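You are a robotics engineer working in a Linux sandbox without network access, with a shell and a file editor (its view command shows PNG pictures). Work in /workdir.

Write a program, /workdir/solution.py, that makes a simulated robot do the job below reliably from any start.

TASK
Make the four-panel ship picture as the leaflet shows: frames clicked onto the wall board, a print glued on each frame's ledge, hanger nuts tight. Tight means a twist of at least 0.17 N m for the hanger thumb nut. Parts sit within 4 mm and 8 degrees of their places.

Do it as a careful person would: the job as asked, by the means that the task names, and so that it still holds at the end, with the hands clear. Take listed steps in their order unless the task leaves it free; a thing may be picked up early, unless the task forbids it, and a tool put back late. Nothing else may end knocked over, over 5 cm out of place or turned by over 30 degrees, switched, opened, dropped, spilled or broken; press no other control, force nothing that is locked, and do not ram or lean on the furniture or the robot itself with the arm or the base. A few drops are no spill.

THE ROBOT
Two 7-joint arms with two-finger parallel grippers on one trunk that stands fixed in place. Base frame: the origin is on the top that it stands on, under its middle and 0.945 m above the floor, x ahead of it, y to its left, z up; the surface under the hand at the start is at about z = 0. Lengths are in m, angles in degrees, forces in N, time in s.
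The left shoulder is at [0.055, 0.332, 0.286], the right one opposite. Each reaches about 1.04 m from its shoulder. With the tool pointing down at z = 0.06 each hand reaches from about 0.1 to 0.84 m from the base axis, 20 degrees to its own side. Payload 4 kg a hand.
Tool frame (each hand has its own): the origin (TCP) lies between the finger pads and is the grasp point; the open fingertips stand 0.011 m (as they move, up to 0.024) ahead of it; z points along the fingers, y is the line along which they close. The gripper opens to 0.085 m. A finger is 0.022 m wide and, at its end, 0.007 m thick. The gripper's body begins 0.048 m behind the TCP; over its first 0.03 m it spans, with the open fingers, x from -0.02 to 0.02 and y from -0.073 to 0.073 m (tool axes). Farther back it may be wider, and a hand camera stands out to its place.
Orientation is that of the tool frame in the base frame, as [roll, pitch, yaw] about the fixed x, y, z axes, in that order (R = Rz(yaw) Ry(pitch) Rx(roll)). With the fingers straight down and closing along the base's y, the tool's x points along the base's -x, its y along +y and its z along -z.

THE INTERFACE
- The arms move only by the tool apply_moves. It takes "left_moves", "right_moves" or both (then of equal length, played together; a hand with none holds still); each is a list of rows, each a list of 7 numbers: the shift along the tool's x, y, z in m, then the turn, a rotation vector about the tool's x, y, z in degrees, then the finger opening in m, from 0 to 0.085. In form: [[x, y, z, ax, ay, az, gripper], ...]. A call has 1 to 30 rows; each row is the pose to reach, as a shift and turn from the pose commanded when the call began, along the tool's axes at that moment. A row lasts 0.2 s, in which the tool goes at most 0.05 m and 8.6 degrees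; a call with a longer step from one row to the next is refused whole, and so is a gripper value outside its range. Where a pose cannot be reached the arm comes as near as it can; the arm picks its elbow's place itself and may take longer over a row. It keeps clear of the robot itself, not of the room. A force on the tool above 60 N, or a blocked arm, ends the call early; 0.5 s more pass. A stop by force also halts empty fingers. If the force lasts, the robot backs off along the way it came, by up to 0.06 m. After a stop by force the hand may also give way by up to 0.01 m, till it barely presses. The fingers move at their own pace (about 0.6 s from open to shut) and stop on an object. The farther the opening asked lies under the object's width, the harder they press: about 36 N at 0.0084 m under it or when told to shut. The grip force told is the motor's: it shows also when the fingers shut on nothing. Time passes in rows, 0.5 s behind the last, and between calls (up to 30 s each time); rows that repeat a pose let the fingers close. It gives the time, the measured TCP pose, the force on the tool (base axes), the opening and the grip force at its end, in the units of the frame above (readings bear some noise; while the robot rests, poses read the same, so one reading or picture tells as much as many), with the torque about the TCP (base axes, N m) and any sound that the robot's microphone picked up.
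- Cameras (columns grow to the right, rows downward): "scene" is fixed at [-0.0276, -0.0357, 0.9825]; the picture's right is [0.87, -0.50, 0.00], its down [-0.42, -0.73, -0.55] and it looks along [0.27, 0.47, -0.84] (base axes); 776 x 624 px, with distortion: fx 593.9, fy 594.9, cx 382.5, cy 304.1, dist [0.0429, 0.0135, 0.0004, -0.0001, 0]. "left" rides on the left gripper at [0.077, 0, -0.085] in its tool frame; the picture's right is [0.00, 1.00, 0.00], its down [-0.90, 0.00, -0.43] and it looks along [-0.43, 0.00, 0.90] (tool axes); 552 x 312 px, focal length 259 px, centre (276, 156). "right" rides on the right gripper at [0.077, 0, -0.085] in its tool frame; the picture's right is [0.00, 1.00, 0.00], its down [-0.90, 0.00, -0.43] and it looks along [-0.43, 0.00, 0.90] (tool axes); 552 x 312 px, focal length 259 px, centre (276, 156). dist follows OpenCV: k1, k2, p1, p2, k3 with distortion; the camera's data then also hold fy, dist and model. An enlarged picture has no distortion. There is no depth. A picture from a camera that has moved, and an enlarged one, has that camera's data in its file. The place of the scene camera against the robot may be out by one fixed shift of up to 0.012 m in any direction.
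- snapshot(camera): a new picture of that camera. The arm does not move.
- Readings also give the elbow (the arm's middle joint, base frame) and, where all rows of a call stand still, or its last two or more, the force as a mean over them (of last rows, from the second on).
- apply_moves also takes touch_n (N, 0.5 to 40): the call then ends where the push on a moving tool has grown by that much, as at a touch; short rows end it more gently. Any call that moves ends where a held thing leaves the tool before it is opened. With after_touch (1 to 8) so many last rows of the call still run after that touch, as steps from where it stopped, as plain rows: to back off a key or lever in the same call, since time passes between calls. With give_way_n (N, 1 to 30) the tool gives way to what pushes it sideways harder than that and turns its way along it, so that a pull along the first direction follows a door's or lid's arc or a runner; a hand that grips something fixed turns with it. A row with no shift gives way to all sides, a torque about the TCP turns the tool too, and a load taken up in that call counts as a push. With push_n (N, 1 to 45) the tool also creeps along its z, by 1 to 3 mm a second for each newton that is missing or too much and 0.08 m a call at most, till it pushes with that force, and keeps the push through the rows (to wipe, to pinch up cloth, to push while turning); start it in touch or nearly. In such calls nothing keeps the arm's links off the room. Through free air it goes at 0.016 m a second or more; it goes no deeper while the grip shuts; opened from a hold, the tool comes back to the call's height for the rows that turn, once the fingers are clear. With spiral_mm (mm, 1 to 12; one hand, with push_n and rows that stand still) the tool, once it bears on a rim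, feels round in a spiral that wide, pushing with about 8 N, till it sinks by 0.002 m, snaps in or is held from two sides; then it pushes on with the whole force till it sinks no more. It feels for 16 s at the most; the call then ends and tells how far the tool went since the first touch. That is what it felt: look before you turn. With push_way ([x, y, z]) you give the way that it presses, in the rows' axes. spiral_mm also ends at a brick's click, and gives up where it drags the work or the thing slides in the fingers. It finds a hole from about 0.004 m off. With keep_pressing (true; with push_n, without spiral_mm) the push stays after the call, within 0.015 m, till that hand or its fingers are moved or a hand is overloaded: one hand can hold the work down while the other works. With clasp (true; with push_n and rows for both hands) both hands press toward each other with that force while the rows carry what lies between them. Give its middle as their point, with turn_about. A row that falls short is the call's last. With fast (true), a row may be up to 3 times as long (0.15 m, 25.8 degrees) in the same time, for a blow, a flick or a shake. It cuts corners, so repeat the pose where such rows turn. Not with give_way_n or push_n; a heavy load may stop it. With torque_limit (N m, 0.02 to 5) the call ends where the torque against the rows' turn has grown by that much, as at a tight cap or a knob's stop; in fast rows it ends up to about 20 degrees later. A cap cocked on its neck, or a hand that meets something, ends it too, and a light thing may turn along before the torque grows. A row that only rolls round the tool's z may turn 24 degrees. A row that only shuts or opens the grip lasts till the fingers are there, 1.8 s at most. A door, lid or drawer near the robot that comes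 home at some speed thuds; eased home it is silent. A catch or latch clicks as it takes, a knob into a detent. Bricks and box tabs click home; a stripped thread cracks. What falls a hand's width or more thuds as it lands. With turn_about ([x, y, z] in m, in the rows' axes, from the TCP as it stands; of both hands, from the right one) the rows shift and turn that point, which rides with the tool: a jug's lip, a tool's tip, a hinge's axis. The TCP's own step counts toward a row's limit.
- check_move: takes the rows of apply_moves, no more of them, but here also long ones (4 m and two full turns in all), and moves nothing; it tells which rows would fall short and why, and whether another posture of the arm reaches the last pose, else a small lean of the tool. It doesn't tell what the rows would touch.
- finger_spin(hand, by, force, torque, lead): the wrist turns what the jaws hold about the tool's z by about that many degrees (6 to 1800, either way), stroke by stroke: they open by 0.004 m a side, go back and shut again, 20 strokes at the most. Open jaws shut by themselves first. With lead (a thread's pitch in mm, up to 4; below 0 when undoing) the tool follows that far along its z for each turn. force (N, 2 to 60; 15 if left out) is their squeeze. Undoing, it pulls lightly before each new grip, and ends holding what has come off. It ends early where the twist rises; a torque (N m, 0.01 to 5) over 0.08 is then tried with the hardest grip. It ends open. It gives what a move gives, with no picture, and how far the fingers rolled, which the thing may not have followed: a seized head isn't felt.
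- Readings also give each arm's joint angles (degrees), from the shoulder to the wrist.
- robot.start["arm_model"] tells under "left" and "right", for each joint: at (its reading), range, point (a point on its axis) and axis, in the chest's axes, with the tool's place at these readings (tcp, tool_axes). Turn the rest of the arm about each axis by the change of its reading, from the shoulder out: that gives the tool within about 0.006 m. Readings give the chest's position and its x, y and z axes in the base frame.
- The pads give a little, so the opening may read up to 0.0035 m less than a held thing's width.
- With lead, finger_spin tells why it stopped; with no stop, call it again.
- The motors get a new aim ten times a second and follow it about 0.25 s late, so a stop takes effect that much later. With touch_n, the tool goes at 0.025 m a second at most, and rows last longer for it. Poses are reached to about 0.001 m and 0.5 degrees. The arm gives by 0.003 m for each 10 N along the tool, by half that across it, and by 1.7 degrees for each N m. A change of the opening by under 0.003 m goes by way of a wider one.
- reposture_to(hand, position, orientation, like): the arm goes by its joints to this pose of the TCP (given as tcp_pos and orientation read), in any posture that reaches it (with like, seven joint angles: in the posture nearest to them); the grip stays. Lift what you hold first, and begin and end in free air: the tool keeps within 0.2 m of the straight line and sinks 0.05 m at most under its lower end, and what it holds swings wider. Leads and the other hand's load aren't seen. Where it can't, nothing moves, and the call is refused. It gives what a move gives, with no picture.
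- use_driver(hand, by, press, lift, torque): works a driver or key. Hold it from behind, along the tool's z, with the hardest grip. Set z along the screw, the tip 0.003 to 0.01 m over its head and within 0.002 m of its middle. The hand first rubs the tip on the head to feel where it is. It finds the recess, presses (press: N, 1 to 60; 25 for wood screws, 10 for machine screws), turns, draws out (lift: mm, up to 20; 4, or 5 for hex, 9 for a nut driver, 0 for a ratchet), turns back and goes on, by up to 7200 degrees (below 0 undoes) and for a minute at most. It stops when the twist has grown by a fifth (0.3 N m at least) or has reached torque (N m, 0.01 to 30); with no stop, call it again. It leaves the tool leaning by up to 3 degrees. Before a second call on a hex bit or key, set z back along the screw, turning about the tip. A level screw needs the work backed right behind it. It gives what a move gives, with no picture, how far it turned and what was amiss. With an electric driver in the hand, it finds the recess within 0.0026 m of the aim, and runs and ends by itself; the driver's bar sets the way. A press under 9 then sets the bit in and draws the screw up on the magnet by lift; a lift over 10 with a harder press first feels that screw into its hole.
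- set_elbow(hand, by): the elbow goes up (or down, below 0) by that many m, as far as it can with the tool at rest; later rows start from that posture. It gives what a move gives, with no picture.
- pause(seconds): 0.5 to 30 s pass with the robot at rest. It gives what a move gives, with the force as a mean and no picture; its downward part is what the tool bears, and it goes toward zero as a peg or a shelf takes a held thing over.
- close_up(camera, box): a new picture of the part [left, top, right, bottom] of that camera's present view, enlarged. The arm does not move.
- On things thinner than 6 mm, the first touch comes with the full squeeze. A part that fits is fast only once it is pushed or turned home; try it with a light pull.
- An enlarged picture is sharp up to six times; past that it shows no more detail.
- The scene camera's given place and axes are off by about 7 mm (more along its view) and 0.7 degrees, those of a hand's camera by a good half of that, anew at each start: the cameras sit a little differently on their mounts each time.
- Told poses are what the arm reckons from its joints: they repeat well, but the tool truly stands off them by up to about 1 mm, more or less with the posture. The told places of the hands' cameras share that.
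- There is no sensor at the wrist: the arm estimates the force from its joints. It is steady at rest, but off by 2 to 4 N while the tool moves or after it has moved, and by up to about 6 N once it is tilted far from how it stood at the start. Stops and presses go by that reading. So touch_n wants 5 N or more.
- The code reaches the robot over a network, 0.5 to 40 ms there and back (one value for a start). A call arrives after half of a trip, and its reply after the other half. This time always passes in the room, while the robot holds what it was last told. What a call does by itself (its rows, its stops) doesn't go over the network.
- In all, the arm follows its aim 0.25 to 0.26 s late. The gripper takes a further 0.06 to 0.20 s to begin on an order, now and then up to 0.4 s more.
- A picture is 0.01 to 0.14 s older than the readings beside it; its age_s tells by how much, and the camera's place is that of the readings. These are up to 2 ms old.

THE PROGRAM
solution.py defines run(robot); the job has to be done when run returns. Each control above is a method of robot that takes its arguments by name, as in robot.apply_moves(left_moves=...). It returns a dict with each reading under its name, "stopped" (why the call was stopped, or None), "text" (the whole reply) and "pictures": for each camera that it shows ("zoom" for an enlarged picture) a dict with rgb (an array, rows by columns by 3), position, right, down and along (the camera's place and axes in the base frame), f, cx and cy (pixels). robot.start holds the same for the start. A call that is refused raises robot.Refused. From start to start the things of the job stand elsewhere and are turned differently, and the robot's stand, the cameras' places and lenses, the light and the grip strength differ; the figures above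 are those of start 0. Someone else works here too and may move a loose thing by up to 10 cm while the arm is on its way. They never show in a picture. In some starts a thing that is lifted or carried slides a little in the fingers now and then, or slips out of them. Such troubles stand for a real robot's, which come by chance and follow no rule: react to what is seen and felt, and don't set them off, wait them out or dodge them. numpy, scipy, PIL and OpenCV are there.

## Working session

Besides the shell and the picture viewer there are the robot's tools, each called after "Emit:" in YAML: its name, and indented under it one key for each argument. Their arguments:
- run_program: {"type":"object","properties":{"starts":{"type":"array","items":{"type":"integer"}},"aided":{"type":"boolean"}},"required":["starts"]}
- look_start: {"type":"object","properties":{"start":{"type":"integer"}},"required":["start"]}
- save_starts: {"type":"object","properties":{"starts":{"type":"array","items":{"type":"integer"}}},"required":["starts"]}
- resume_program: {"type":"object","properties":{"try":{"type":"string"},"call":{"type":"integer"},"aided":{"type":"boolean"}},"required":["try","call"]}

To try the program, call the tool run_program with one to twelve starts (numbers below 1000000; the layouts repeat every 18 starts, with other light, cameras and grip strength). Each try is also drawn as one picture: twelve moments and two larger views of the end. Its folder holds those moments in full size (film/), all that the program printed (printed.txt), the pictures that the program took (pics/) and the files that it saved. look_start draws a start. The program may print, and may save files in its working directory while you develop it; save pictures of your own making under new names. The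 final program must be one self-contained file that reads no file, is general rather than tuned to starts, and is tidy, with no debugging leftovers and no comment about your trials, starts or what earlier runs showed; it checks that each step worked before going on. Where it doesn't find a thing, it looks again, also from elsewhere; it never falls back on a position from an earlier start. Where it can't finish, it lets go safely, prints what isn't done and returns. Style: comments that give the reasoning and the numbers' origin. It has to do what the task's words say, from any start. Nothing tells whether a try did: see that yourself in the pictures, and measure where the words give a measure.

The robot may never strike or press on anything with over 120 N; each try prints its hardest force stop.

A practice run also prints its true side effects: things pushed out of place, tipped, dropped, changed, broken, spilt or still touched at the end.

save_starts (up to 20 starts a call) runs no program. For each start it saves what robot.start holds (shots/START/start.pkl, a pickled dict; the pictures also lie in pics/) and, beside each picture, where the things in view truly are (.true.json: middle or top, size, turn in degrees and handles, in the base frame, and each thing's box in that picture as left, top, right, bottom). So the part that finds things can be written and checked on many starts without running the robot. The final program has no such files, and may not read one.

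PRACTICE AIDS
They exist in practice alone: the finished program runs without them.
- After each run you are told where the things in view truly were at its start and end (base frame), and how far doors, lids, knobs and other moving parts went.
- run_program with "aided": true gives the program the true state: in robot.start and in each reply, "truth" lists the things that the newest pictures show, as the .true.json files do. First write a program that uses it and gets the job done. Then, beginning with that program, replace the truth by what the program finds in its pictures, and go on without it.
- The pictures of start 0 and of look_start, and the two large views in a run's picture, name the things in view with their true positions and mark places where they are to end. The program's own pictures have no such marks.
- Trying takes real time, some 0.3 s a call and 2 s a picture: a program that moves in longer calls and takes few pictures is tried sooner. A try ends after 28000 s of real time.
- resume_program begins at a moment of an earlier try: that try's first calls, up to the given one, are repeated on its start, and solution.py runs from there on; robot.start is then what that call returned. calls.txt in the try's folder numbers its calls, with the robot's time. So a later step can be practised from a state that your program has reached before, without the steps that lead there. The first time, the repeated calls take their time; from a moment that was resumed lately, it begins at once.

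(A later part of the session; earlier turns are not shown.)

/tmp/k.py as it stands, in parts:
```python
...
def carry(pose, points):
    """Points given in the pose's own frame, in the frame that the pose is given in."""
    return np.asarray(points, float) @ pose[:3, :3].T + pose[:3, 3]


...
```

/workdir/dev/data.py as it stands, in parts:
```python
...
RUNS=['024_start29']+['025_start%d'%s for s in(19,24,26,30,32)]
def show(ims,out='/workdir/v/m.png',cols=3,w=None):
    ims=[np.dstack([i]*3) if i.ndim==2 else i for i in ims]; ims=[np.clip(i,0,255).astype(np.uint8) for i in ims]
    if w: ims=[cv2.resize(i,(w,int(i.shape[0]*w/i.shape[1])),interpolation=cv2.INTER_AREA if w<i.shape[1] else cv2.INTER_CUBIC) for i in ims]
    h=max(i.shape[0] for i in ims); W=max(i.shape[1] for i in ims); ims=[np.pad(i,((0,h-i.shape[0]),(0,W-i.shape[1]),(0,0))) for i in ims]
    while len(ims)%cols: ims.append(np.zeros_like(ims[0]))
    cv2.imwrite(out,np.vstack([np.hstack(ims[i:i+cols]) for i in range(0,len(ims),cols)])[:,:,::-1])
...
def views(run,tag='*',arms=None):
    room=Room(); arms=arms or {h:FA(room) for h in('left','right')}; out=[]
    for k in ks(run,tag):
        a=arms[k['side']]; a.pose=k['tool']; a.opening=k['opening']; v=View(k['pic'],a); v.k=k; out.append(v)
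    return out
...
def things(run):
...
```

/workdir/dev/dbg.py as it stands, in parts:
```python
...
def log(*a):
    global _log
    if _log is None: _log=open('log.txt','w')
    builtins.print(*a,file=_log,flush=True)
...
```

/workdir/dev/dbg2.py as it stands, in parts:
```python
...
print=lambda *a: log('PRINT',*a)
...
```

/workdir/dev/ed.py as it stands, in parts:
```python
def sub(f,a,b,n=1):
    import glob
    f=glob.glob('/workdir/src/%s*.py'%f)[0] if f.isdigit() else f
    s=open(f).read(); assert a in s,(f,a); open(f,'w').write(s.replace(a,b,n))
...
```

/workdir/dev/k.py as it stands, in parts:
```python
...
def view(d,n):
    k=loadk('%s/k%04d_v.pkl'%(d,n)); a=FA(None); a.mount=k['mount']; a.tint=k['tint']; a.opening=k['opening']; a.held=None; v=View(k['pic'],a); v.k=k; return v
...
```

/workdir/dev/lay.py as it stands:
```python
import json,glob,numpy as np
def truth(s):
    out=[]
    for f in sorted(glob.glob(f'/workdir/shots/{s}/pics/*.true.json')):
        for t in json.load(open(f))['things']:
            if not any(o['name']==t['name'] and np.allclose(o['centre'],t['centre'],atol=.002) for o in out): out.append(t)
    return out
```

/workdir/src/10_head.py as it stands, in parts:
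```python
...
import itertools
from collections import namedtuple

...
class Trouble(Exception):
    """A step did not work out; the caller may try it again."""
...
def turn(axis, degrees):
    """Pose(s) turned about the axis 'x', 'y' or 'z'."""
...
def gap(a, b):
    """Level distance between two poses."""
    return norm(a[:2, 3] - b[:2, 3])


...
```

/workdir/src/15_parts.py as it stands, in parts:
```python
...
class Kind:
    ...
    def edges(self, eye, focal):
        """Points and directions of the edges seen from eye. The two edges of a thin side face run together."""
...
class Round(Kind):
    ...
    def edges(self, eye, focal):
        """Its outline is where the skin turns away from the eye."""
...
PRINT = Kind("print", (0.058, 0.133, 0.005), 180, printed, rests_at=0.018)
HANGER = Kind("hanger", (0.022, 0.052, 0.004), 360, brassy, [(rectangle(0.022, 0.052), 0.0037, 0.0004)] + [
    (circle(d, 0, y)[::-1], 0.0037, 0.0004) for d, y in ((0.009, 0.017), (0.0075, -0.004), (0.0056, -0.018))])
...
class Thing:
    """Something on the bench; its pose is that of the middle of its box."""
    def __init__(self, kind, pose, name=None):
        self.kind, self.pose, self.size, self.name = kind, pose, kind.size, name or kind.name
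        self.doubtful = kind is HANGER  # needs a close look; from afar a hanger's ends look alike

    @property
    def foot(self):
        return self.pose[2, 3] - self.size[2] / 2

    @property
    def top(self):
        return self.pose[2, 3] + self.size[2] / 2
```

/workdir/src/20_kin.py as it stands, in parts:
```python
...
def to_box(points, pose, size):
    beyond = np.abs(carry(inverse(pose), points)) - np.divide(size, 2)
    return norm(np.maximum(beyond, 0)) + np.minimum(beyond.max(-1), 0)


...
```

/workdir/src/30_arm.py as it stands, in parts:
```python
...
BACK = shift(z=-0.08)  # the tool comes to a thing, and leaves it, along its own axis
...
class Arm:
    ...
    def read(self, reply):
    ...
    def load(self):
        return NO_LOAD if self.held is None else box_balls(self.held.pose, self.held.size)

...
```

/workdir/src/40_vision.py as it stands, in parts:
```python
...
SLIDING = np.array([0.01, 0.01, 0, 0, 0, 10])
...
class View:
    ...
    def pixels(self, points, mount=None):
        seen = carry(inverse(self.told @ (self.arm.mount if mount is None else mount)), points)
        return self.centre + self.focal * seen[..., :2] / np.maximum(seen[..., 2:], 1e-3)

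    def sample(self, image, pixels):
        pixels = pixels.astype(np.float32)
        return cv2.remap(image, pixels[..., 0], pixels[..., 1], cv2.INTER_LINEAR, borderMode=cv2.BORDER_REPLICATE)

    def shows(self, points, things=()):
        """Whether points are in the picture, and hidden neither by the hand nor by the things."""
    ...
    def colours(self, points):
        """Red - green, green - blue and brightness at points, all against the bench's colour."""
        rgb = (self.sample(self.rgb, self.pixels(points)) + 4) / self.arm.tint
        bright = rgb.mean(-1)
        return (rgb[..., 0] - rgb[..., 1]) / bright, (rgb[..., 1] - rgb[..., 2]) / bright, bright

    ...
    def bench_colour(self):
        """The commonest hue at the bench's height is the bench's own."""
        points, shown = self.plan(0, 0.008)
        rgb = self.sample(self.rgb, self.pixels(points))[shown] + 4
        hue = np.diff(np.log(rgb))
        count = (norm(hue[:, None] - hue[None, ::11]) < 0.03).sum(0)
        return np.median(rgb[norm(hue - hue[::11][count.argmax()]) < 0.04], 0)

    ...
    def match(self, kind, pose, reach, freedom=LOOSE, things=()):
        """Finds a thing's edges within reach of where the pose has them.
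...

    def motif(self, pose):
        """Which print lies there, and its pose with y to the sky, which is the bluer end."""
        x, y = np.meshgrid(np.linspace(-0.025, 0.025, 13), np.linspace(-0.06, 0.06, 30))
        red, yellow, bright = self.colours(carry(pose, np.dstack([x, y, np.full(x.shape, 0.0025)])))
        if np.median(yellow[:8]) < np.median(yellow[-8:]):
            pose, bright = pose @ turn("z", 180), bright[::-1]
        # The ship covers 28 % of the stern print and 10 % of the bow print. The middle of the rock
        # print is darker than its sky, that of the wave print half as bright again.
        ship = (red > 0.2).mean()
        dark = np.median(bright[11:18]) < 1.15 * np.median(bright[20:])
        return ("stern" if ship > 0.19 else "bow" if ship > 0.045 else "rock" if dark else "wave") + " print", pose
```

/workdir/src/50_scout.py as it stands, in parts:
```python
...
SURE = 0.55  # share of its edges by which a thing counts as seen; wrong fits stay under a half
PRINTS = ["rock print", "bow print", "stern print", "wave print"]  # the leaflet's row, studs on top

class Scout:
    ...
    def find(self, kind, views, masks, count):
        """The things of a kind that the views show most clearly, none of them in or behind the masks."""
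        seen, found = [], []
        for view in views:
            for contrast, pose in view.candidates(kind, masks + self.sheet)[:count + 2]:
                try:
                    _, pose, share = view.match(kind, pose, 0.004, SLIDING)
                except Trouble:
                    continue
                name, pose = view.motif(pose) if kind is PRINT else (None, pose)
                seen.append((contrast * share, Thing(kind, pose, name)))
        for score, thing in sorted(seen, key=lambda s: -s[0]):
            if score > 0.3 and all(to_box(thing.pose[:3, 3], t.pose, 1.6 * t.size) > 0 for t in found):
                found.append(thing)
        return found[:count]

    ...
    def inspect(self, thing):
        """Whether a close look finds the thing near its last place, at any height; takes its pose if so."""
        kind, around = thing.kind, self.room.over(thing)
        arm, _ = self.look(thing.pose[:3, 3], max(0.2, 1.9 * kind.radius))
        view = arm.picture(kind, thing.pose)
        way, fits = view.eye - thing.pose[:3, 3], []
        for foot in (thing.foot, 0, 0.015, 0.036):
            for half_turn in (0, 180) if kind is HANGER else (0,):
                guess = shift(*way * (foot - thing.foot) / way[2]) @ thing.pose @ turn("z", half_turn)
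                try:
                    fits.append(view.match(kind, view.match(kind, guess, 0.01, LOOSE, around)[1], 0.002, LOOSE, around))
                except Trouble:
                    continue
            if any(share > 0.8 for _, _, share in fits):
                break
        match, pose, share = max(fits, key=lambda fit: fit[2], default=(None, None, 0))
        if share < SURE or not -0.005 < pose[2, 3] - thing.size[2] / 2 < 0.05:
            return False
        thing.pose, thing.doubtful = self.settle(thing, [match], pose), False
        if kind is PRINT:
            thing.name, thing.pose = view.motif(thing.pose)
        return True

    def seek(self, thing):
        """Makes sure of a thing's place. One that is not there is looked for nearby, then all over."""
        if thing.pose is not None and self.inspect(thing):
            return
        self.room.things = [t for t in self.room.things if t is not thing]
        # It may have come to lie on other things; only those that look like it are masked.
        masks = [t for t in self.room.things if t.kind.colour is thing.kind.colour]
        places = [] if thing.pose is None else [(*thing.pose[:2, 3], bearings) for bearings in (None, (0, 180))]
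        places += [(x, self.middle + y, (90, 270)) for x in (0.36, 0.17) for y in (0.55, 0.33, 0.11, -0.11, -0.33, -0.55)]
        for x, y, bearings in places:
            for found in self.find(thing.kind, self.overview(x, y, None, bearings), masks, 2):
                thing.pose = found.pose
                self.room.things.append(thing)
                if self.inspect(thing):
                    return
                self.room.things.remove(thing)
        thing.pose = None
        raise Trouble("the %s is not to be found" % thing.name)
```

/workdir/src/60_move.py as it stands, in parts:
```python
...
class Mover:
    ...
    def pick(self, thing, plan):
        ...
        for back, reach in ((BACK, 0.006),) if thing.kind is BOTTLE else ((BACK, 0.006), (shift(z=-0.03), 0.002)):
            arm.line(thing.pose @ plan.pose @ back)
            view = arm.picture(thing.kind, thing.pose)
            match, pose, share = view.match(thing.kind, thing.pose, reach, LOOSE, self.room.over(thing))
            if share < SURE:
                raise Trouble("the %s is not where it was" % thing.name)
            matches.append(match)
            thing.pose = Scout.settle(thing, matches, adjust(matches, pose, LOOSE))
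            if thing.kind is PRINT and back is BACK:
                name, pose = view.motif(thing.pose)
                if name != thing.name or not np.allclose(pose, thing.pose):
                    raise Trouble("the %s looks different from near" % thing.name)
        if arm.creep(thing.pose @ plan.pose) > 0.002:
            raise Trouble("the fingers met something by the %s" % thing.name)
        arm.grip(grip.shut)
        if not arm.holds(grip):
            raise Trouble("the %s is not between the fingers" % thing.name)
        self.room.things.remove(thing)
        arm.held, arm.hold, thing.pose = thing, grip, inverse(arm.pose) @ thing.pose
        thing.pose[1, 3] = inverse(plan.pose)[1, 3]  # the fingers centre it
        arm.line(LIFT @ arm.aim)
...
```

```bash
cd /workdir; cat dev/k.py dev/dbg2.py dev/mk.sh; ls runs/030*/ runs/030*/pics | head -60
```

```text
# k.py run n n n : show logged views with the kind's model drawn where it was expected
exec(open('/workdir/dev/data.py').read())
d=glob.glob('/workdir/runs/%s*'%sys.argv[1])[0]; ims=[]
NAMES={k.name:k for k in(BOARD,FRAME,PRINT,HANGER,NUT,BOTTLE)}
def view(d,n):
    k=loadk('%s/k%04d_v.pkl'%(d,n)); a=FA(None); a.mount=k['mount']; a.tint=k['tint']; a.opening=k['opening']; a.held=None; v=View(k['pic'],a); v.k=k; return v
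if __name__=='__main__':
    for n in sys.argv[2:]:
        v=view(d,int(n.strip('p'))); ims.append(draw(v,NAMES[v.k['kind']],v.k['pose'],sc=700/v.rgb.shape[1]) if v.k['kind'] and 'p' not in n else cv2.resize(v.rgb,None,fx=700/v.rgb.shape[1],fy=700/v.rgb.shape[1],interpolation=cv2.INTER_CUBIC))
    show(ims,cols=2)

# ---- job debugging: logs, state for resuming
import traceback
RESUME=None
print=lambda *a: log('PRINT',*a)
KINDS=dict(BOARD=BOARD,FRAME=FRAME,PRINT=PRINT,HANGER=HANGER,NUT=NUT,BOTTLE=BOTTLE,HANGER_REST=HANGER_REST,PRINT_REST=PRINT_REST,LEAFLET=LEAFLET)
class Pk(pickle.Pickler):
    def persistent_id(s,o):
        if isinstance(o,Kind): return next(k for k,v in KINDS.items() if v is o)
        if isinstance(o,Spy): return 'robot'
        if isinstance(o,type) and o.__name__ in('Job','Arm','Room','Scout','Thing','Chain','Grip') and o is globals()[o.__name__]: return o.__name__
class Un(pickle.Unpickler):
    def persistent_load(s,k): return s.robot if k=='robot' else KINDS.get(k) or globals()[k]
import sys,types
def _reg():
    m=sys.modules.setdefault(Job.__module__,types.ModuleType(Job.__module__))
    for k in('Job','Arm','Room','Scout','Thing','Chain','Grip'): setattr(m,k,globals()[k])
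def nearest(robot,name,p):
    c=[u for u in robot.truth or [] if 'size' in u and name.split()[-1] in u['name'] and ('rest' in u['name'])==('rest' in name) and ('print' not in name or u['name']==name)]
    return min(c,key=lambda u:norm(np.array(u['centre'])-p[:3,3]),default=None)
_match=View.match
def _m(self,kind,pose,reach,freedom=LOOSE,things=()):
    r=_match(self,kind,pose,reach,freedom,things); f=sys._getframe(1).f_code.co_name
    if f not in('find','calibrate','<listcomp>','find_leaflet') or f=='<listcomp>' and sys._getframe(2).f_code.co_name!='calibrate':
        d=inverse(pose)@r[1]; s=f'    ~{f} {kind.name} n={len(r[0].points)} share={r[2]:.2f} d={np.round(d[:3,3]*1e3,1).tolist()} r={np.round(rotvec_of(d),1).tolist()}'
        u=nearest(self.arm.robot,kind.name if kind is not PRINT else ' print',r[1]) if kind is not PRINT else min([u for u in self.arm.robot.truth or [] if u['name'].endswith(' print')],key=lambda u:norm(np.array(u['centre'])-r[1][:3,3]),default=None)
        if u: s+=f" | vs truth {np.round((r[1][:3,3]-u['centre'])*1e3,1).tolist()} yaw {wrap(yaw_of(r[1])-u['yaw'],kind.period):.1f} tilt {tilt_of(r[1]):.0f}/{u['tilt']}"
        log(s)
    return r
View.match=_m
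_tu=Arm.true_up
def _t(self,pose):
    e=lambda: (np.round((self.pose-pose)[:3,3]*1e3,1).tolist(),np.round(rotvec_of(inverse(pose)@self.pose),1).tolist())
    a=e(); _tu(self,pose); log('    ~true_up',a,'->',e())
Arm.true_up=_t
_pick=Mover.pick
def _p(self,thing,plan):
    if plan.arm: log(f'    ~pick {thing.name} at {np.round(thing.pose[:3,3],3).tolist()} {plan.arm.side} cost {plan.cost:.0f} tilt {180-tilt_of(plan.pose):.0f} final {plan.grip.final}')
    return _pick(self,thing,plan)
Mover.pick=_p
_feel=Job.feel
def _f(self,*a):
    r=_feel(self,*a); log('    ~feel high %.1f'%(r[1]*1e3)); return r
Job.feel=_f
def report(job):
    robot=job.arms[0].robot; robot.snapshot(camera='scene'); b=[u for u in robot.truth or [] if u['name']=='wall board']
    if not b: return
    B=inverse(flat(*b[0]['centre'][:2],0,b[0]['yaw']))
    log('    ~on board:',[(u['name'].split()[-2][:5],*np.round(carry(B,u['centre'])*1e3).astype(int).tolist(),round(wrap(u['yaw']-b[0]['yaw'])),u['tilt']) for u in robot.truth if 'tilt' in u and u is not b[0] and (np.abs(carry(B,u['centre'])[:2])<[.185,.11]).all()])
def run(robot):
  try:
    _reg(); spy=Spy(robot)
    if RESUME:
        u=Un(open(RESUME,'rb')); u.robot=spy; job,i,spy.n,start=u.load(); spy.start=start
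    else: job,i=Job(spy),0
    steps=job.steps()
    while i<len(steps):
        Pk(open('state%02d_call%d.pkl'%(i,spy.n),'wb')).dump((job,i,spy.n,spy.start))
        log('STEP',i,steps[i][0],'call',spy.n,'t',round(spy.last.get('time_s',0)))
        if 'HOOK' in globals() and HOOK(job,i): return
        if not job.attempt(*steps[i]): log('FAILED'); break
        if i==0:
            for t in job.room.things:
                if t.kind is not PRINT_REST and spy.alltruth: log('    ~'+cmp(spy,t))
            json.dump([u for u in spy.alltruth.values() if 'yaw' in u],open('truth.json','w'))
        i+=1
    job.finish(); report(job); log('END',i,len(steps))
  except Exception: log(traceback.format_exc())
def cmp(robot,t):
    c=[u for u in robot.alltruth.values() if 'size' in u and (t.name.split()[-1] in u['name'])and('rest' in u['name'])==('rest' in t.name) and (t.kind is not PRINT or u['name']==t.name)]
    if not c: return f'{t.name} ? {t.pose[:3,3]}'
    u=min(c,key=lambda u:norm(np.array(u['centre'][:2])-t.pose[:2,3]))
    return f"{t.name}: d={np.round((t.pose[:3,3]-u['centre'])*1e3,1).tolist()} yaw {wrap(yaw_of(t.pose)-u['yaw'],360 if t.kind is PRINT else t.kind.period):.1f} tilt {tilt_of(t.pose):.0f}/{u['tilt']}"
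#!/bin/bash
# mk.sh [experiment.py] : program + debugging + experiment -> solution.py
cd /workdir; cat src/[0-9]*.py dev/dbg.py dev/dbg2.py "$@" > solution.py; python3 -c "import ast;ast.parse(open('solution.py').read())"
runs/030_start36/:
calls.txt
film
film.png
k0121_v.pkl
k0137_v.pkl
k0157_v.pkl
k0159_v.pkl
k0179_v.pkl
k0181_v.pkl
k0201_v.pkl
k0203_v.pkl
k0223_v.pkl
k0244_v.pkl
k0248_v.pkl
k0252_v.pkl
k0256_v.pkl
k0260_v.pkl
k0264_v.pkl
k0268_v.pkl
k0272_v.pkl
k0276_v.pkl
log.txt
pics
printed.txt
solution.py
state05_call115.pkl
state06_call223.pkl
state07_call237.pkl

runs/030_start36/pics:
147_zoom.json
147_zoom.png
166_left.json
166_left.png
187_zoom.json
187_zoom.png
189_left.json
189_left.png
210_zoom.json
210_zoom.png
212_left.json
212_left.png
233_zoom.json
233_zoom.png
236_left.json
236_left.png
257_zoom.json
257_zoom.png
280_zoom.json
280_zoom.png
285_zoom.json
285_zoom.png
289_zoom.json
289_zoom.png
293_zoom.json
293_zoom.png
297_zoom.json
297_zoom.png
302_zoom.json
```

```bash
cd /workdir; cat dev/dbg.py; cat src/20_kin.py | sed -n 95,180p
```

```text
# ================= development only
import builtins, time, pickle, json, os
_log=None
def log(*a):
    global _log
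    if _log is None: _log=open('log.txt','w')
    builtins.print(*a,file=_log,flush=True)
np.set_printoptions(precision=4,suppress=True,linewidth=200)
class Spy:
    def __init__(s,robot): s.r=robot; s.start=robot.start; s.Refused=robot.Refused; s.n=0; s.last=robot.start; s.truth=robot.start.get('truth'); s.t0=time.time(); s.alltruth={}
    def __getattr__(s,name):
        f=getattr(s.r,name)
        def g(**kw):
            t=time.time()
            try: r=f(**kw)
            except s.Refused as e: log('   REFUSED',name,str(e)[:200]); raise
            s.n+=1; s.last=r
            if r.get('truth'):
                s.truth=r['truth']
                for u in s.truth: s.alltruth[u['name'],tuple(np.round(u['centre'][:2],2))]=u
            if name in('snapshot','close_up'): log(f'  #{s.n} {name} {kw.get("camera")}'); return r
            h=kw.get('hand') or ('right' if 'right_moves' in kw else 'left')
            o={k:v for k,v in kw.items() if k not in('hand','position','orientation','like','left_moves','right_moves')}
            rows=kw.get(h+'_moves'); what=f'{len(rows)}r{np.round(np.array(rows[-1])*[1e3,1e3,1e3,1,1,1,1e3],1).tolist()}' if rows else ''
            if 'like' in kw: what='dq=%.0f'%np.abs(np.array(kw['like'])-r[h+'_joint angles']).max()
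            extra=[l[:260] for l in r['text'].split('\n') if l and not l.startswith(('left_','right_','chest','time_s','left joints allow','right joints allow'))]
            log(f"  #{s.n} {h[0]} t={r['time_s']:.0f} {name[:6]} {what} {o or ''} p={np.round(np.array(r[h+'_tcp_pos'])*1e3,1).tolist()} f={r[h+'_ft_force']} w={r[h+'_gripper_width']*1e3:.1f} gf={r[h+'_grip_force']} q={np.round(r[h+'_joint angles']).astype(int).tolist()} {extra or ''}")
            return r
        return g
def truths(robot,name): return [t for t in robot.truth if name in t['name']]
def tr(robot,name): log('   TRUTH',[(t['name'],t['centre'],t.get('yaw'),t.get('tilt')) for t in truths(robot,name)])
def tpose(t): return flat(*t['centre'],t['yaw'])
def resumed(robot,s):
    if 'arm_model' not in robot.start:
        st=pickle.load(open(f'/workdir/shots/{s}/start.pkl','rb'))
        robot.start={**robot.pause(seconds=.5),'arm_model':st['arm_model'],'truth':robot.start.get('truth')}
def keep(arm,pic,tag):
    arm.robot.k=getattr(arm.robot,'__dict__').get('k',0)+1
    d={k:v for k,v in pic.items() if k!='rgb'}; d['png']=cv2.imencode('.png',pic['rgb'])[1]
    pickle.dump(dict(pic=d,tool=arm.pose,opening=arm.opening,side=arm.side,truth=arm.robot.truth,tag=tag),open('k%03d_%s.pkl'%(arm.robot.k,tag),'wb'))

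_picture=Arm.picture; _vn=[0]
def _pic(self,kind=None,pose=None):
    v=_picture(self,kind,pose)
    if not hasattr(v,'n'):
        r=self.robot.last; p=list(r['pictures'].values())[0]; v.n=self.robot.n
        d={k:x for k,x in p.items() if k!='rgb'}; d['png']=cv2.imencode('.png',p['rgb'])[1]
        pickle.dump(dict(pic=d,tool=self.pose,opening=self.opening,side=self.side,truth=r.get('truth'),tag='v',mount=self.mount,tint=self.tint,kind=kind and kind.name,pose=pose),open('k%04d_v.pkl'%v.n,'wb'))
    return v
Arm.picture=_pic
    rows = [np.linspace(-1, 1, int(s / 0.04) + 2) * (s - radius) / 2 if s > 2.1 * radius else [0] for s in size]
    return np.array([[*carry(pose, point), radius] for point in itertools.product(*rows)])


def to_segment(points, a, b):
    a, b = np.asarray(a, float), np.asarray(b, float)
    along = np.clip(((points - a) * (b - a)).sum(-1) / ((b - a) ** 2).sum(-1), 0, 1)
    return norm(points - a - along[..., None] * (b - a))


def to_box(points, pose, size):
    beyond = np.abs(carry(inverse(pose), points)) - np.divide(size, 2)
    return norm(np.maximum(beyond, 0)) + np.minimum(beyond.max(-1), 0)


class Room:
    """What the arms have to keep clear of."""

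    CLUTTER = 0.04  # no flat thing on the bench stands higher: a frame on the board is 0.036

    def __init__(self):
        self.leaflet = None  # middle of its foot, x pointing to the wall behind it
        self.things = []
        self.arms = []

    def over(self, thing):
        """The things that reach higher than this one, and so may hide a part of it."""
        return [t for t in self.things if t is not thing and t.top > thing.top]

    def under(self, thing, pose):
        """The thing, and all that lies lower than it does at that pose: no finger gets down there."""
        return [t for t in self.things if t is thing or t.top < pose[2, 3] - thing.size[2] / 2 + 0.002]

    def distance(self, points, skip):
        """From points to the wall, the leaflets, the robot's mast and the standing bottle."""
        # Until the leaflet is seen, it may stand anywhere along a wall that is close by.
        foot = shift(0.39) if self.leaflet is None else self.leaflet
        x, y, z = np.moveaxis(carry(inverse(foot), points), -1, 0)
        # The sheet, 0.42 wide, leans back at 62 degrees up to 0.265; its stand reaches 0.193 back
        # to the wall. The leaflet of the next job begins 0.8 to the right.
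        beside = -1.0 if self.leaflet is None else np.minimum(np.abs(y) - 0.212, y + 0.8)
        found = np.maximum(np.maximum(0.475 * z - 0.88 * x, z - 0.268), beside)
        found = np.minimum(found, foot[0, 3] + 0.195 - points[..., 0])
        if self.leaflet is not None:
            found = np.minimum(found, 1.0 - y)  # the side wall
        for a, b, radius in (([0.06, 0, 0.09], [-0.08, 0, 0.07], 0.05),
                             ([0, 0, 0.1], [-0.25, 0, 0.95], 0.04),
                             ([-0.15, -0.05, 0.95], [-0.15, 0.05, 0.95], 0.13)):
            found = np.minimum(found, to_segment(points, a, b) - radius)
        for thing in self.things:
            if thing.size[2] > self.CLUTTER and thing not in skip:
                found = np.minimum(found, to_box(points, thing.pose, thing.size))
        return found

    def clearance(self, arm, joints, balls, working=False, skip=()):
        """Least free distance for each posture.

        On the way the whole arm has to stay over the clutter. When working, fingers and load may go
        down between the things; those in skip are the ones that they are meant to touch.
        """
        places, tool = arm.chain.forward(joints)
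        along = np.linspace(0, 1, 7)[1:, None]
        links = [places[:, None, i] + along * (places[:, None, i + 2] - places[:, None, i])
                 for i in (1, 3)]
        hand = balls[:, :3] @ np.swapaxes(tool[:, :3, :3], 1, 2) + tool[:, None, :3, 3]
        points = np.concatenate(links + [hand], 1)
        radii = np.r_[LINK_RADII, balls[:, 3]]
        found = self.distance(points, skip)
        for other in self.arms:
            if other is arm:
                column = to_segment(hand, arm.chain.foot * [1, 1, 0], places[0, 1]) - 0.055
                upper = to_segment(hand, places[:, None, 1], places[:, None, 3]) - 0.055
                found[:, len(LINK_RADII):] = np.minimum(found[:, len(LINK_RADII):],
                                                        np.minimum(column, upper))
            else:  # an arm in skip is going to be parked by then
                for a, b, radius in other.capsules(other.home if other in skip else other.joints):
                    found = np.minimum(found, to_segment(points, a, b) - radius)
        if not working:
            return (np.minimum(found, points[..., 2] - self.CLUTTER) - radii).min(1)
        found[:, :BODY_BALLS] = np.minimum(found, points[..., 2] - 0.015)[:, :BODY_BALLS]
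        for thing in self.things:
            if thing not in skip:
                # Next to low things, whose places are well known, 8 mm less room will do.
                near = to_box(hand, thing.pose, thing.size) + 0.008
                found[:, len(LINK_RADII):] = np.minimum(found[:, len(LINK_RADII):], near)
        return (found - radii).min(1)
```

```bash
cd /workdir; python3 dev/k.py 030 244p 248p 157p 179p 201p 223p
```

```text
(no output)
```

View /workdir/v/m.png

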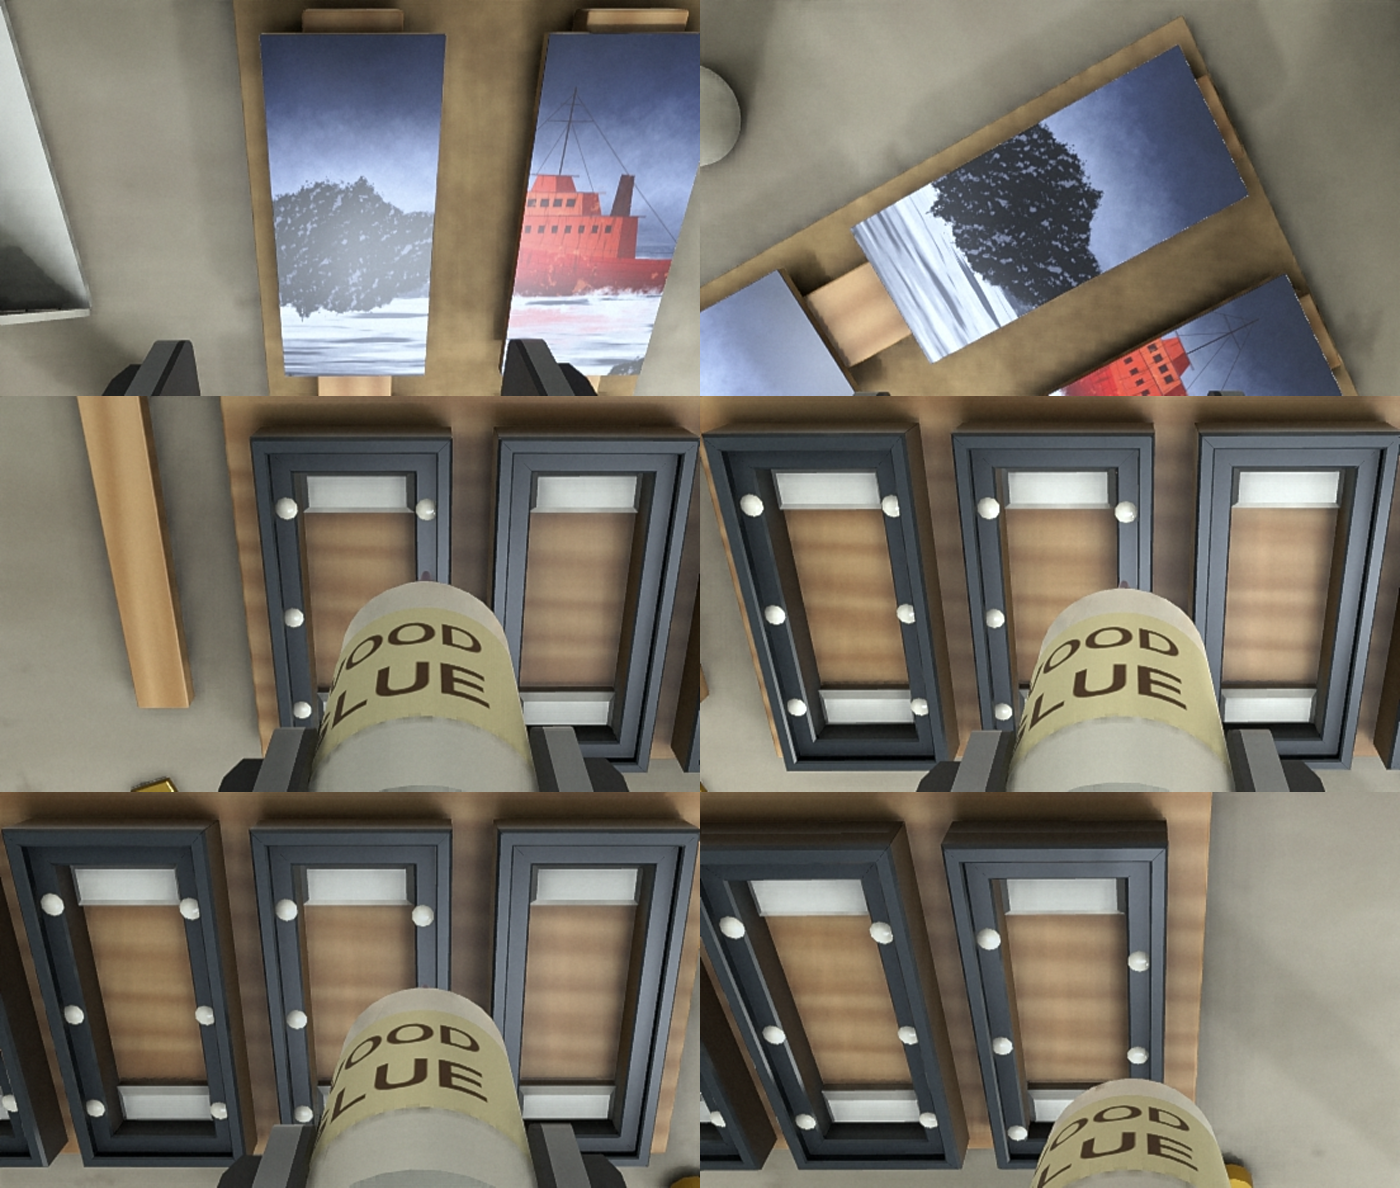

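```bash
cd /workdir; cat dev/data.py dev/off.py; ls runs | tail -40; ls runs/023*start*/ -d; ls runs/025*/ | head -40
```

```text
exec(open('/workdir/dev/off.py').read())
def loadk(f):
    d=pickle.load(open(f,'rb')); d['pic']['rgb']=cv2.imdecode(d['pic'].pop('png'),1); return d
def ks(run,tag='*'): return [loadk(f) for f in sorted(glob.glob(f'/workdir/runs/{run}/k???_{tag}.pkl'))]
RUNS=['024_start29']+['025_start%d'%s for s in(19,24,26,30,32)]
def show(ims,out='/workdir/v/m.png',cols=3,w=None):
    ims=[np.dstack([i]*3) if i.ndim==2 else i for i in ims]; ims=[np.clip(i,0,255).astype(np.uint8) for i in ims]
    if w: ims=[cv2.resize(i,(w,int(i.shape[0]*w/i.shape[1])),interpolation=cv2.INTER_AREA if w<i.shape[1] else cv2.INTER_CUBIC) for i in ims]
    h=max(i.shape[0] for i in ims); W=max(i.shape[1] for i in ims); ims=[np.pad(i,((0,h-i.shape[0]),(0,W-i.shape[1]),(0,0))) for i in ims]
    while len(ims)%cols: ims.append(np.zeros_like(ims[0]))
    cv2.imwrite(out,np.vstack([np.hstack(ims[i:i+cols]) for i in range(0,len(ims),cols)])[:,:,::-1])
class FA:
    def __init__(s,room): s.room=room; s.mount=np.eye(4); s.tint=np.ones(3); s.held=None
def views(run,tag='*',arms=None):
    room=Room(); arms=arms or {h:FA(room) for h in('left','right')}; out=[]
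    for k in ks(run,tag):
        a=arms[k['side']]; a.pose=k['tool']; a.opening=k['opening']; v=View(k['pic'],a); v.k=k; out.append(v)
    return out
KIND={'wall board':BOARD,'small box frame':FRAME,'brass wall hanger':HANGER,'hanger thumb nut':NUT,'small glue bottle':BOTTLE,'hanger rest':HANGER_REST,**{n+' print':PRINT for n in('bow','rock','wave','stern')}}
def things(run):
    out=[]
    for t in pickle.load(open(f'/workdir/runs/{run}/truth.pkl','rb')):
        if t['name'] in KIND:
            k=KIND[t['name']]; p=tpose(t)
            if k is BOARD: p[2,3]=.007
            if k is PRINT: p[2,3]=.0205
            if k is BOTTLE: p[2,3]=.0625
            if k is HANGER_REST: p=p@turn('z',90)
            th=Thing(k,p); th.name=t['name']; th.t=t; out.append(th)
    return out
def draw(v,kind,pose,im=None,sc=1,col=(0,255,0)):
    if im is None: im=cv2.resize(v.rgb,None,fx=sc,fy=sc,interpolation=cv2.INTER_CUBIC).clip(0,255).astype(np.uint8)
    P=carry(pose,v.edges(kind,pose,())[0]); ok=slice(None)
    for u in (v.pixels(P[ok])+.5)*sc-.5: cv2.circle(im,tuple(np.int32(u*16)),12,col,-1,cv2.LINE_AA,4)
    return im
# offline helpers: exec the src pieces
import sys,glob,pickle,json,time; sys.path[:0]=['/workdir/dev']
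for f in sorted(glob.glob('/workdir/src/[0-9]*.py')): exec(compile(open(f).read(),f,'exec'))
import lay
np.set_printoptions(precision=4,suppress=True,linewidth=200)
class Fake:
    class Refused(Exception): pass
    def __init__(s,n): s.start=pickle.load(open(f'/workdir/shots/{n}/start.pkl','rb'))
def tpose(t): return flat(*t['centre'],t['yaw'])
002_start0
003_start0
004_start0
005_start0
006_start0
007_start0
008_start0
009_start0
010_start0
011_start0
012_start6
013_start0
014_start0
015_start0
016_start0
017_start0
018_start0
019_start0
020_start0
021_start0
022_start11
022_start12
022_start14
022_start3
022_start6
022_start9
023_start0
024_start29
025_start19
025_start24
025_start26
025_start30
025_start32
026_start36
027_start36
028_start36
029_start36
030_start36
runs/023_start0/
runs/025_start19/:
calls.txt
film
film.png
k001_survey.pkl
k002_survey.pkl
k003_survey.pkl
k004_survey.pkl
k005_survey.pkl
k006_survey.pkl
k007_board.pkl
k008_board.pkl
k009_board.pkl
k010_board.pkl
k011_frame.pkl
k012_frameZ.pkl
k013_frame.pkl
k014_frameZ.pkl
k015_frame.pkl
k016_frameZ.pkl
k017_frame.pkl
k018_frameZ.pkl
k019_hanger.pkl
k020_hangerZ.pkl
k021_hanger.pkl
k022_hangerZ.pkl
k023_hanger.pkl
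k024_hangerZ.pkl
k025_hanger.pkl
k026_hangerZ.pkl
k027_nut.pkl
k028_nutZ.pkl
k029_nut.pkl
k030_nutZ.pkl
k031_bottle.pkl
k032_bottleZ.pkl
k033_bottle.pkl
k034_bottleZ.pkl
k035_nut.pkl
k036_nutZ.pkl
```

```bash
cd /workdir; cat > dev/motif.py <<'E'
exec(open('/workdir/dev/data.py').read())
P=[]
x,y=np.meshgrid(np.linspace(-.027,.027,40),np.linspace(.064,-.064,92))
def take(v,name,pose,tag):
    pts=carry(pose,np.dstack([x,y,np.full(x.shape,.0025)]))
    sh=v.shows(pts)
    if sh.mean()<.8: return
    P.append((name,(v.sample(v.rgb,v.pixels(pts))+4)/v.arm.tint,sh,tag))
for run in ['023_start0']+RUNS:
    try: th=things(run)
    except Exception as e: print(run,e); continue
    vs=views(run)
    for a in {v.arm for v in vs}:
        s=[v for v in vs if v.arm is a and v.k['tag']=='survey']
        if s: a.tint=np.median([v.bench_colour() for v in s],0)
    for v in vs:
        if v.arm.tint[0]==1: continue
        for t in th:
            if t.kind is PRINT and len(v.edges(PRINT,t.pose,())[0])>60:
                _,p,sh=v.match(PRINT,t.pose,.008,SLIDING)
                if sh>.5: take(v,t.name,p,run)
import importlib; sys.argv=['','030']
exec(open('/workdir/dev/k.py').read().split("if __name__")[0].split('\n',2)[2])
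for n in(244,248):
    v=view(d,n); take(v,'rock print',v.k['pose'],'030')
pickle.dump(P,open('/workdir/dev/prints.pkl','wb')); print(len(P))
P.sort(key=lambda p:p[0])
show([p[1]*110 for p in P],cols=32)
E
python3 dev/motif.py
```

```text
023_start0 [Errno 2] No such file or directory: '/workdir/runs/023_start0/truth.pkl'
157
```

View /workdir/v/m.png

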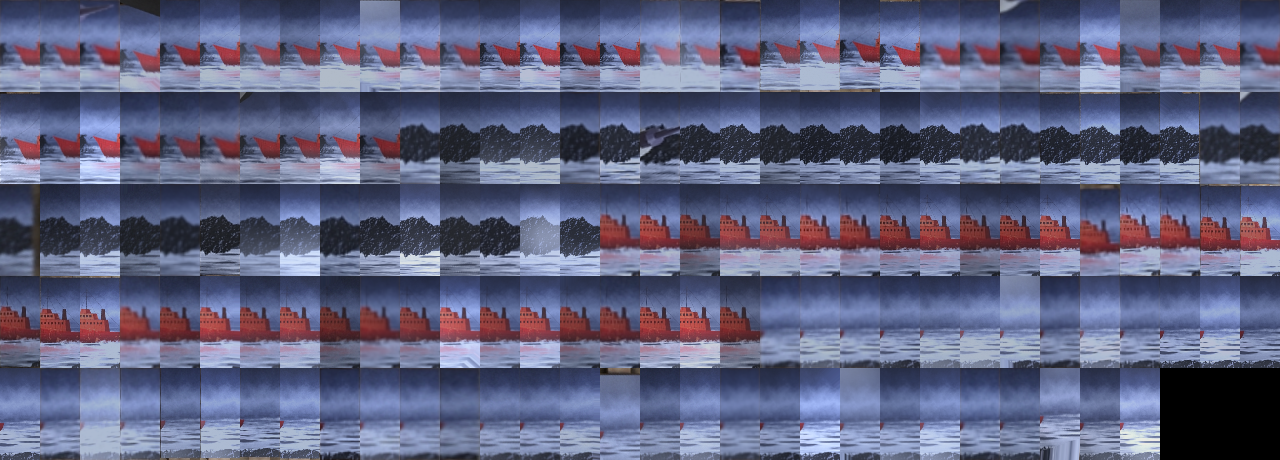

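```bash
cd /workdir; cat > dev/motif2.py <<'E'
import pickle,numpy as np,cv2
P=pickle.load(open('/workdir/dev/prints.pkl','rb'))
F={}
for name,im,sh,tag in P:
    im=cv2.resize(np.float32(im[3:-3,1:-1][::-1]),(13,30),interpolation=cv2.INTER_NEAREST)
    red=im[...,0]-im[...,1]; blue=im[...,2]-im[...,1]
    sky=np.median(blue[18:]); sea=np.median(blue[:8])
    F.setdefault(name,[]).append([sky,np.median(blue[:12])/sky,np.median(blue[:8])/np.median(blue[-8:]),(red>0.3*sky).mean(),(red>0.6*sky).mean(),np.median(blue[10:17])/sky,np.median(blue[11:17])/sky])
np.set_printoptions(precision=2,suppress=True)
for k,v in F.items():
    v=np.array(v); print(k,len(v)); print(' min',v.min(0)); print(' p5 ',np.percentile(v,5,0)); print(' med',np.median(v,0)); print(' p95',np.percentile(v,95,0)); print(' max',v.max(0))
E
python3 dev/motif2.py
```

```text
wave print 42
 min [0.32 0.46 0.46 0.   0.   0.84 0.85]
 p5  [0.35 0.49 0.48 0.   0.   0.91 0.92]
 med [0.4  0.8  0.83 0.01 0.   0.95 0.97]
 p95 [0.46 0.96 1.06 0.01 0.01 1.05 1.07]
 max [0.52 1.15 1.21 0.01 0.01 1.33 1.36]
rock print 37
 min [0.26 0.38 0.46 0.   0.   0.23 0.23]
 p5  [0.28 0.47 0.52 0.   0.   0.25 0.25]
 med [0.34 0.75 0.87 0.   0.   0.3  0.3 ]
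 p95 [0.43 0.91 1.07 0.   0.   0.45 0.44]
 max [0.46 0.95 1.16 0.   0.   0.63 0.63]
bow print 42
 min [0.29 0.31 0.32 0.09 0.07 0.48 0.46]
 p5  [0.32 0.52 0.56 0.1  0.08 0.53 0.5 ]
 med [0.39 0.75 0.86 0.12 0.09 0.64 0.68]
 p95 [0.46 0.84 1.02 0.14 0.1  0.74 0.84]
 max [0.5  0.87 1.09 0.16 0.11 1.05 1.14]
stern print 36
 min [0.24 0.47 0.47 0.3  0.27 0.09 0.04]
 p5  [0.27 0.52 0.61 0.31 0.28 0.11 0.06]
 med [0.35 0.76 0.87 0.34 0.3  0.15 0.1 ]
 p95 [0.44 0.9  1.03 0.35 0.32 0.21 0.17]
 max [0.49 0.93 1.1  0.37 0.33 0.22 0.19]
```

```bash
cd /workdir; cat > dev/motif2.py <<'E'
import pickle,numpy as np,cv2
from scipy import ndimage
P=pickle.load(open('/workdir/dev/prints.pkl','rb'))
F={}; rng=np.random.default_rng(0)
import sys
for name,im0,sh,tag in P:
  for rep in range(int(sys.argv[1])):
    im=cv2.resize(np.float32(im0[3:-3,1:-1][::-1]),(13,30),interpolation=cv2.INTER_NEAREST)
    if rep:
        yy,xx=np.mgrid[:30,:13]; top=im.max()
        im=np.minimum(im+(rng.uniform(.3,1)*np.exp(-((yy-rng.uniform(0,30))**2+(xx-rng.uniform(0,13))**2)/2/rng.uniform(6,15)**2))[...,None],max(top,1.9))
    red=im[...,0]-im[...,1]; blue=im[...,2]-im[...,1]; bright=im.mean(-1)
    rough=np.abs(np.diff(bright,2,axis=0))
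    sat=blue/bright
    r=np.log(rough[:10].mean()/rough[-10:].mean()); s=np.log(np.median(bright[:8])/np.median(bright[-8:])); s2=np.log(np.median(sat[-8:])/max(np.median(sat[:8]),.01))
    sky=np.median(blue[19:])
    F.setdefault(name,[]).append([r,s,s2,r+s,r+s2,(red>0.3*sky).mean(),np.median(blue[10:17])/sky,np.median(bright[11:18])/np.median(bright[20:]), np.median(bright[11:17])-(np.median(bright[4:8])+np.median(bright[20:24]))/2])
np.set_printoptions(precision=2,suppress=True)
for k,v in F.items():
    v=np.array(v); print(k,len(v)); print(' min',v.min(0)); print(' p5 ',np.percentile(v,5,0)); print(' med',np.median(v,0)); print(' p95',np.percentile(v,95,0)); print(' max',v.max(0))
E
python3 dev/motif2.py 1; python3 dev/motif2.py 20
```

```text
wave print 42
 min [ 1.19  0.17  0.13  1.6   1.64  0.    0.84  0.91 -0.36]
 p5  [ 1.52  0.21  0.33  1.86  2.25  0.01  0.92  1.01 -0.34]
 med [ 2.46  0.67  0.78  3.1   3.26  0.01  0.97  1.34 -0.25]
 p95 [ 2.89  0.83  1.09  3.5   3.54  0.01  1.07  1.4  -0.19]
 max [3.16 0.88 1.29 3.58 3.63 0.01 1.36 1.42 0.02]
rock print 37
 min [ 0.87  0.39  0.58  1.53  1.68  0.    0.23  0.43 -1.12]
 p5  [ 1.03  0.48  0.59  1.65  1.82  0.    0.25  0.44 -1.03]
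 med [ 1.29  0.65  0.68  1.94  1.98  0.    0.3   0.51 -0.85]
 p95 [ 1.58  0.83  1.04  2.3   2.39  0.    0.44  0.84 -0.63]
 max [ 1.7   0.83  1.45  2.41  2.47  0.    0.63  1.23 -0.33]
bow print 42
 min [ 0.53  0.24  0.3   1.13  1.28  0.09  0.49  0.93 -0.62]
 p5  [ 0.84  0.55  0.66  1.52  1.93  0.1   0.54  0.98 -0.53]
 med [ 1.55  0.74  0.83  2.29  2.44  0.12  0.65  1.12 -0.41]
 p95 [ 1.91  0.9   1.19  2.66  2.75  0.14  0.79  1.37 -0.31]
 max [2.22 0.97 1.87 2.93 2.95 0.16 1.1  1.7  0.07]
stern print 36
 min [ 0.85  0.44  0.7   1.29  1.6   0.3   0.09  0.97 -0.54]
 p5  [ 0.97  0.48  0.7   1.62  1.77  0.31  0.1   0.97 -0.52]
 med [ 1.34  0.69  0.77  2.09  2.18  0.34  0.15  1.04 -0.41]
 p95 [ 1.54  0.84  1.18  2.27  2.37  0.35  0.21  1.15 -0.28]
 max [ 1.6   0.85  1.35  2.41  2.6   0.36  0.22  1.3  -0.24]
wave print 840
 min [-2.27 -0.23  -inf -1.76  -inf  0.    0.    0.74 -0.47]
 p5  [ 1.01 -0.    0.07  1.46  2.13  0.01  0.33  0.91 -0.35]
 med [ 2.33  0.43  0.77  2.73  3.19  0.01  0.99  1.31 -0.17]
 p95 [2.89 0.93 3.75 3.35 5.39 0.01 1.23 1.67 0.03]
 max [4.78 1.14 3.94 4.66 6.18 0.04  inf 1.99 0.22]
rock print 740
 min [-0.28 -0.38 -0.23  0.41  1.05  0.    0.    0.33 -1.21]
 p5  [ 0.58 -0.06 -0.01  1.17  1.36  0.    0.25  0.46 -0.98]
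 med [ 1.24  0.51  0.74  1.68  2.03  0.    0.32  0.78 -0.73]
 p95 [ 1.65  0.95  3.71  2.22  4.43  0.    0.46  1.18 -0.39]
 max [2.01 1.18 3.85 2.56 5.08 0.   1.03 1.63 0.09]
bow print 840
 min [-1.25 -0.14  -inf -0.83  -inf  0.05  0.21  0.65 -0.77]
 p5  [ 0.36  0.04  0.11  0.86  1.7   0.09  0.41  0.82 -0.52]
 med [ 1.47  0.51  0.94  1.96  2.47  0.12  0.65  1.2  -0.31]
 p95 [ 1.96  0.97  3.78  2.57  4.88  0.14  0.86  1.63 -0.04]
 max [3.62 1.13 3.92 3.5  5.41 0.16  inf 2.04 0.17]
stern print 720
 min [-0.14 -0.35 -0.15  0.46  0.98  0.28  0.    0.59 -0.65]
 p5  [ 0.53 -0.02  0.1   1.09  1.42  0.29  0.1   0.78 -0.51]
 med [ 1.27  0.54  0.82  1.73  2.16  0.34  0.16  1.13 -0.33]
 p95 [ 1.59  0.96  3.77  2.27  4.59  0.35  0.23  1.5  -0.14]
 max [1.83 1.19 3.88 2.43 5.04 0.38 0.55 1.85 0.07]/workdir/dev/motif2.py:15: RuntimeWarning: divide by zero encountered in log
  r=np.log(rough[:10].mean()/rough[-10:].mean()); s=np.log(np.median(bright[:8])/np.median(bright[-8:])); s2=np.log(np.median(sat[-8:])/max(np.median(sat[:8]),.01))
/workdir/dev/motif2.py:17: RuntimeWarning: divide by zero encountered in scalar divide
  F.setdefault(name,[]).append([r,s,s2,r+s,r+s2,(red>0.3*sky).mean(),np.median(blue[10:17])/sky,np.median(bright[11:18])/np.median(bright[20:]), np.median(bright[11:17])-(np.median(bright[4:8])+np.median(bright[20:24]))/2])
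```

```bash
cd /workdir; cat dev/ed.py; cat dev/s.sh; python3 - <<'E'
exec(open('dev/ed.py').read())
sub('10',"from collections import namedtuple","from collections import Counter, namedtuple")
sub('15',"""        self.doubtful = kind is HANGER  # needs a close look; from afar a hanger's ends look alike
""","""        self.doubtful = kind is HANGER  # needs a close look; from afar a hanger's ends look alike
        self.motifs = Counter()  # of a print: how many views showed which

    def identify(self, view):
        \"\"\"Names a print after what most views of it have shown, and turns its pose to have y to the sky.\"\"\"
        if self.kind is PRINT:
            motif, self.pose = view.motif(self.pose)
            self.motifs[motif] += 1
            self.name = self.motifs.most_common(1)[0][0]
""")
s=open('src/40_vision.py').read()
i=s.index('    def motif(self, pose):')
s=s[:i]+'''    def motif(self, pose):
        """Which print lies there, and its pose with y to the sky, which is smoother and darker than the sea."""
        x, y = np.meshgrid(np.linspace(-0.025, 0.025, 13), np.linspace(-0.06, 0.06, 30))
        red, yellow, bright = self.colours(carry(pose, np.dstack([x, y, np.full(x.shape, 0.0025)])))
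        red, blue = red * bright, -yellow * bright  # glare adds white, which leaves these as they are
        surf = np.abs(np.diff(bright, 2, axis=0)) * bright[1:-1]
        if surf[:10].mean() < surf[-10:].mean():
            pose, blue = pose @ turn("z", 180), blue[::-1]
        # The ship covers 34 % of the stern print and 12 % of the bow print. The middle of the wave print
        # is as blue as its sky, that of the rock print a third as blue.
        sky = np.median(blue[19:])
        ship, grey = (red > 0.3 * sky).mean(), np.median(blue[10:17]) < 0.7 * sky
        return ("stern" if ship > 0.22 else "bow" if ship > 0.05 else "rock" if grey else "wave") + " print", pose
'''
open('src/40_vision.py','w').write(s)
sub('50',"""                name, pose = view.motif(pose) if kind is PRINT else (None, pose)
                seen.append((contrast * share, Thing(kind, pose, name)))
        for score, thing in sorted(seen, key=lambda s: -s[0]):
            if score > 0.3 and all(to_box(thing.pose[:3, 3], t.pose, 1.6 * t.size) > 0 for t in found):
                found.append(thing)
        return found[:count]""","""                if contrast * share > 0.3:
                    seen.append((contrast * share, view, pose))
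        for _, view, pose in sorted(seen, key=lambda s: -s[0]):
            same = [t for t in found if to_box(pose[:3, 3], t.pose, 1.6 * t.size) <= 0]
            if not same:
                found.append(Thing(kind, pose))
                found[-1].identify(view)
            elif gap(same[0].pose, pose) < 0.01:
                same[0].identify(view)
        return found[:count]""")
sub('50',"""        if kind is PRINT:
            thing.name, thing.pose = view.motif(thing.pose)
        return True""","""        thing.identify(view)
        return True""")
sub('50',"""                thing.pose = found.pose
""","""                thing.pose, thing.motifs = found.pose, found.motifs
""")
sub('60',"""            if thing.kind is PRINT and back is BACK:
                name, pose = view.motif(thing.pose)
                if name != thing.name or not np.allclose(pose, thing.pose):
                    raise Trouble("the %s looks different from near" % thing.name)
""","""            if back is BACK:
                name, pose = thing.name, thing.pose
                thing.identify(view)
                if name != thing.name or pose is not thing.pose:
                    raise Trouble("the %s looks different from near" % name)
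""")
E
cat > dev/r.py <<'E'
RESUME='/workdir/runs/030_start36/state07_call237.pkl'
def HOOK(job,i):
    for t in job.room.things+list(job.fitted):
        if not hasattr(t,'motifs'): t.motifs=Counter({t.name:2})
E
dev/mk.sh dev/r.py
```

```text
def sub(f,a,b,n=1):
    import glob
    f=glob.glob('/workdir/src/%s*.py'%f)[0] if f.isdigit() else f
    s=open(f).read(); assert a in s,(f,a); open(f,'w').write(s.replace(a,b,n))
def cut(f,a,z,b):
    "replace from a up to (not including) z"
    import glob
    f=glob.glob('/workdir/src/%s*.py'%f)[0] if f.isdigit() else f
    s=open(f).read(); i=s.index(a); j=s.index(z,i+len(a)) if z else len(s); open(f,'w').write(s[:i]+b+s[j:])
#!/bin/bash
# s.sh run-prefix : short summary of each start
for d in /workdir/runs/$1*; do echo "== $(basename $d) $(grep '^STEP' $d/log.txt | tail -1) | $(tail -1 $d/log.txt | cut -c1-100)"; grep -a "^PRINT\|^FAILED\|Error\|REFUSED\|on board\|thud\|crack" $d/log.txt | cut -c1-${2:-420}; done
```

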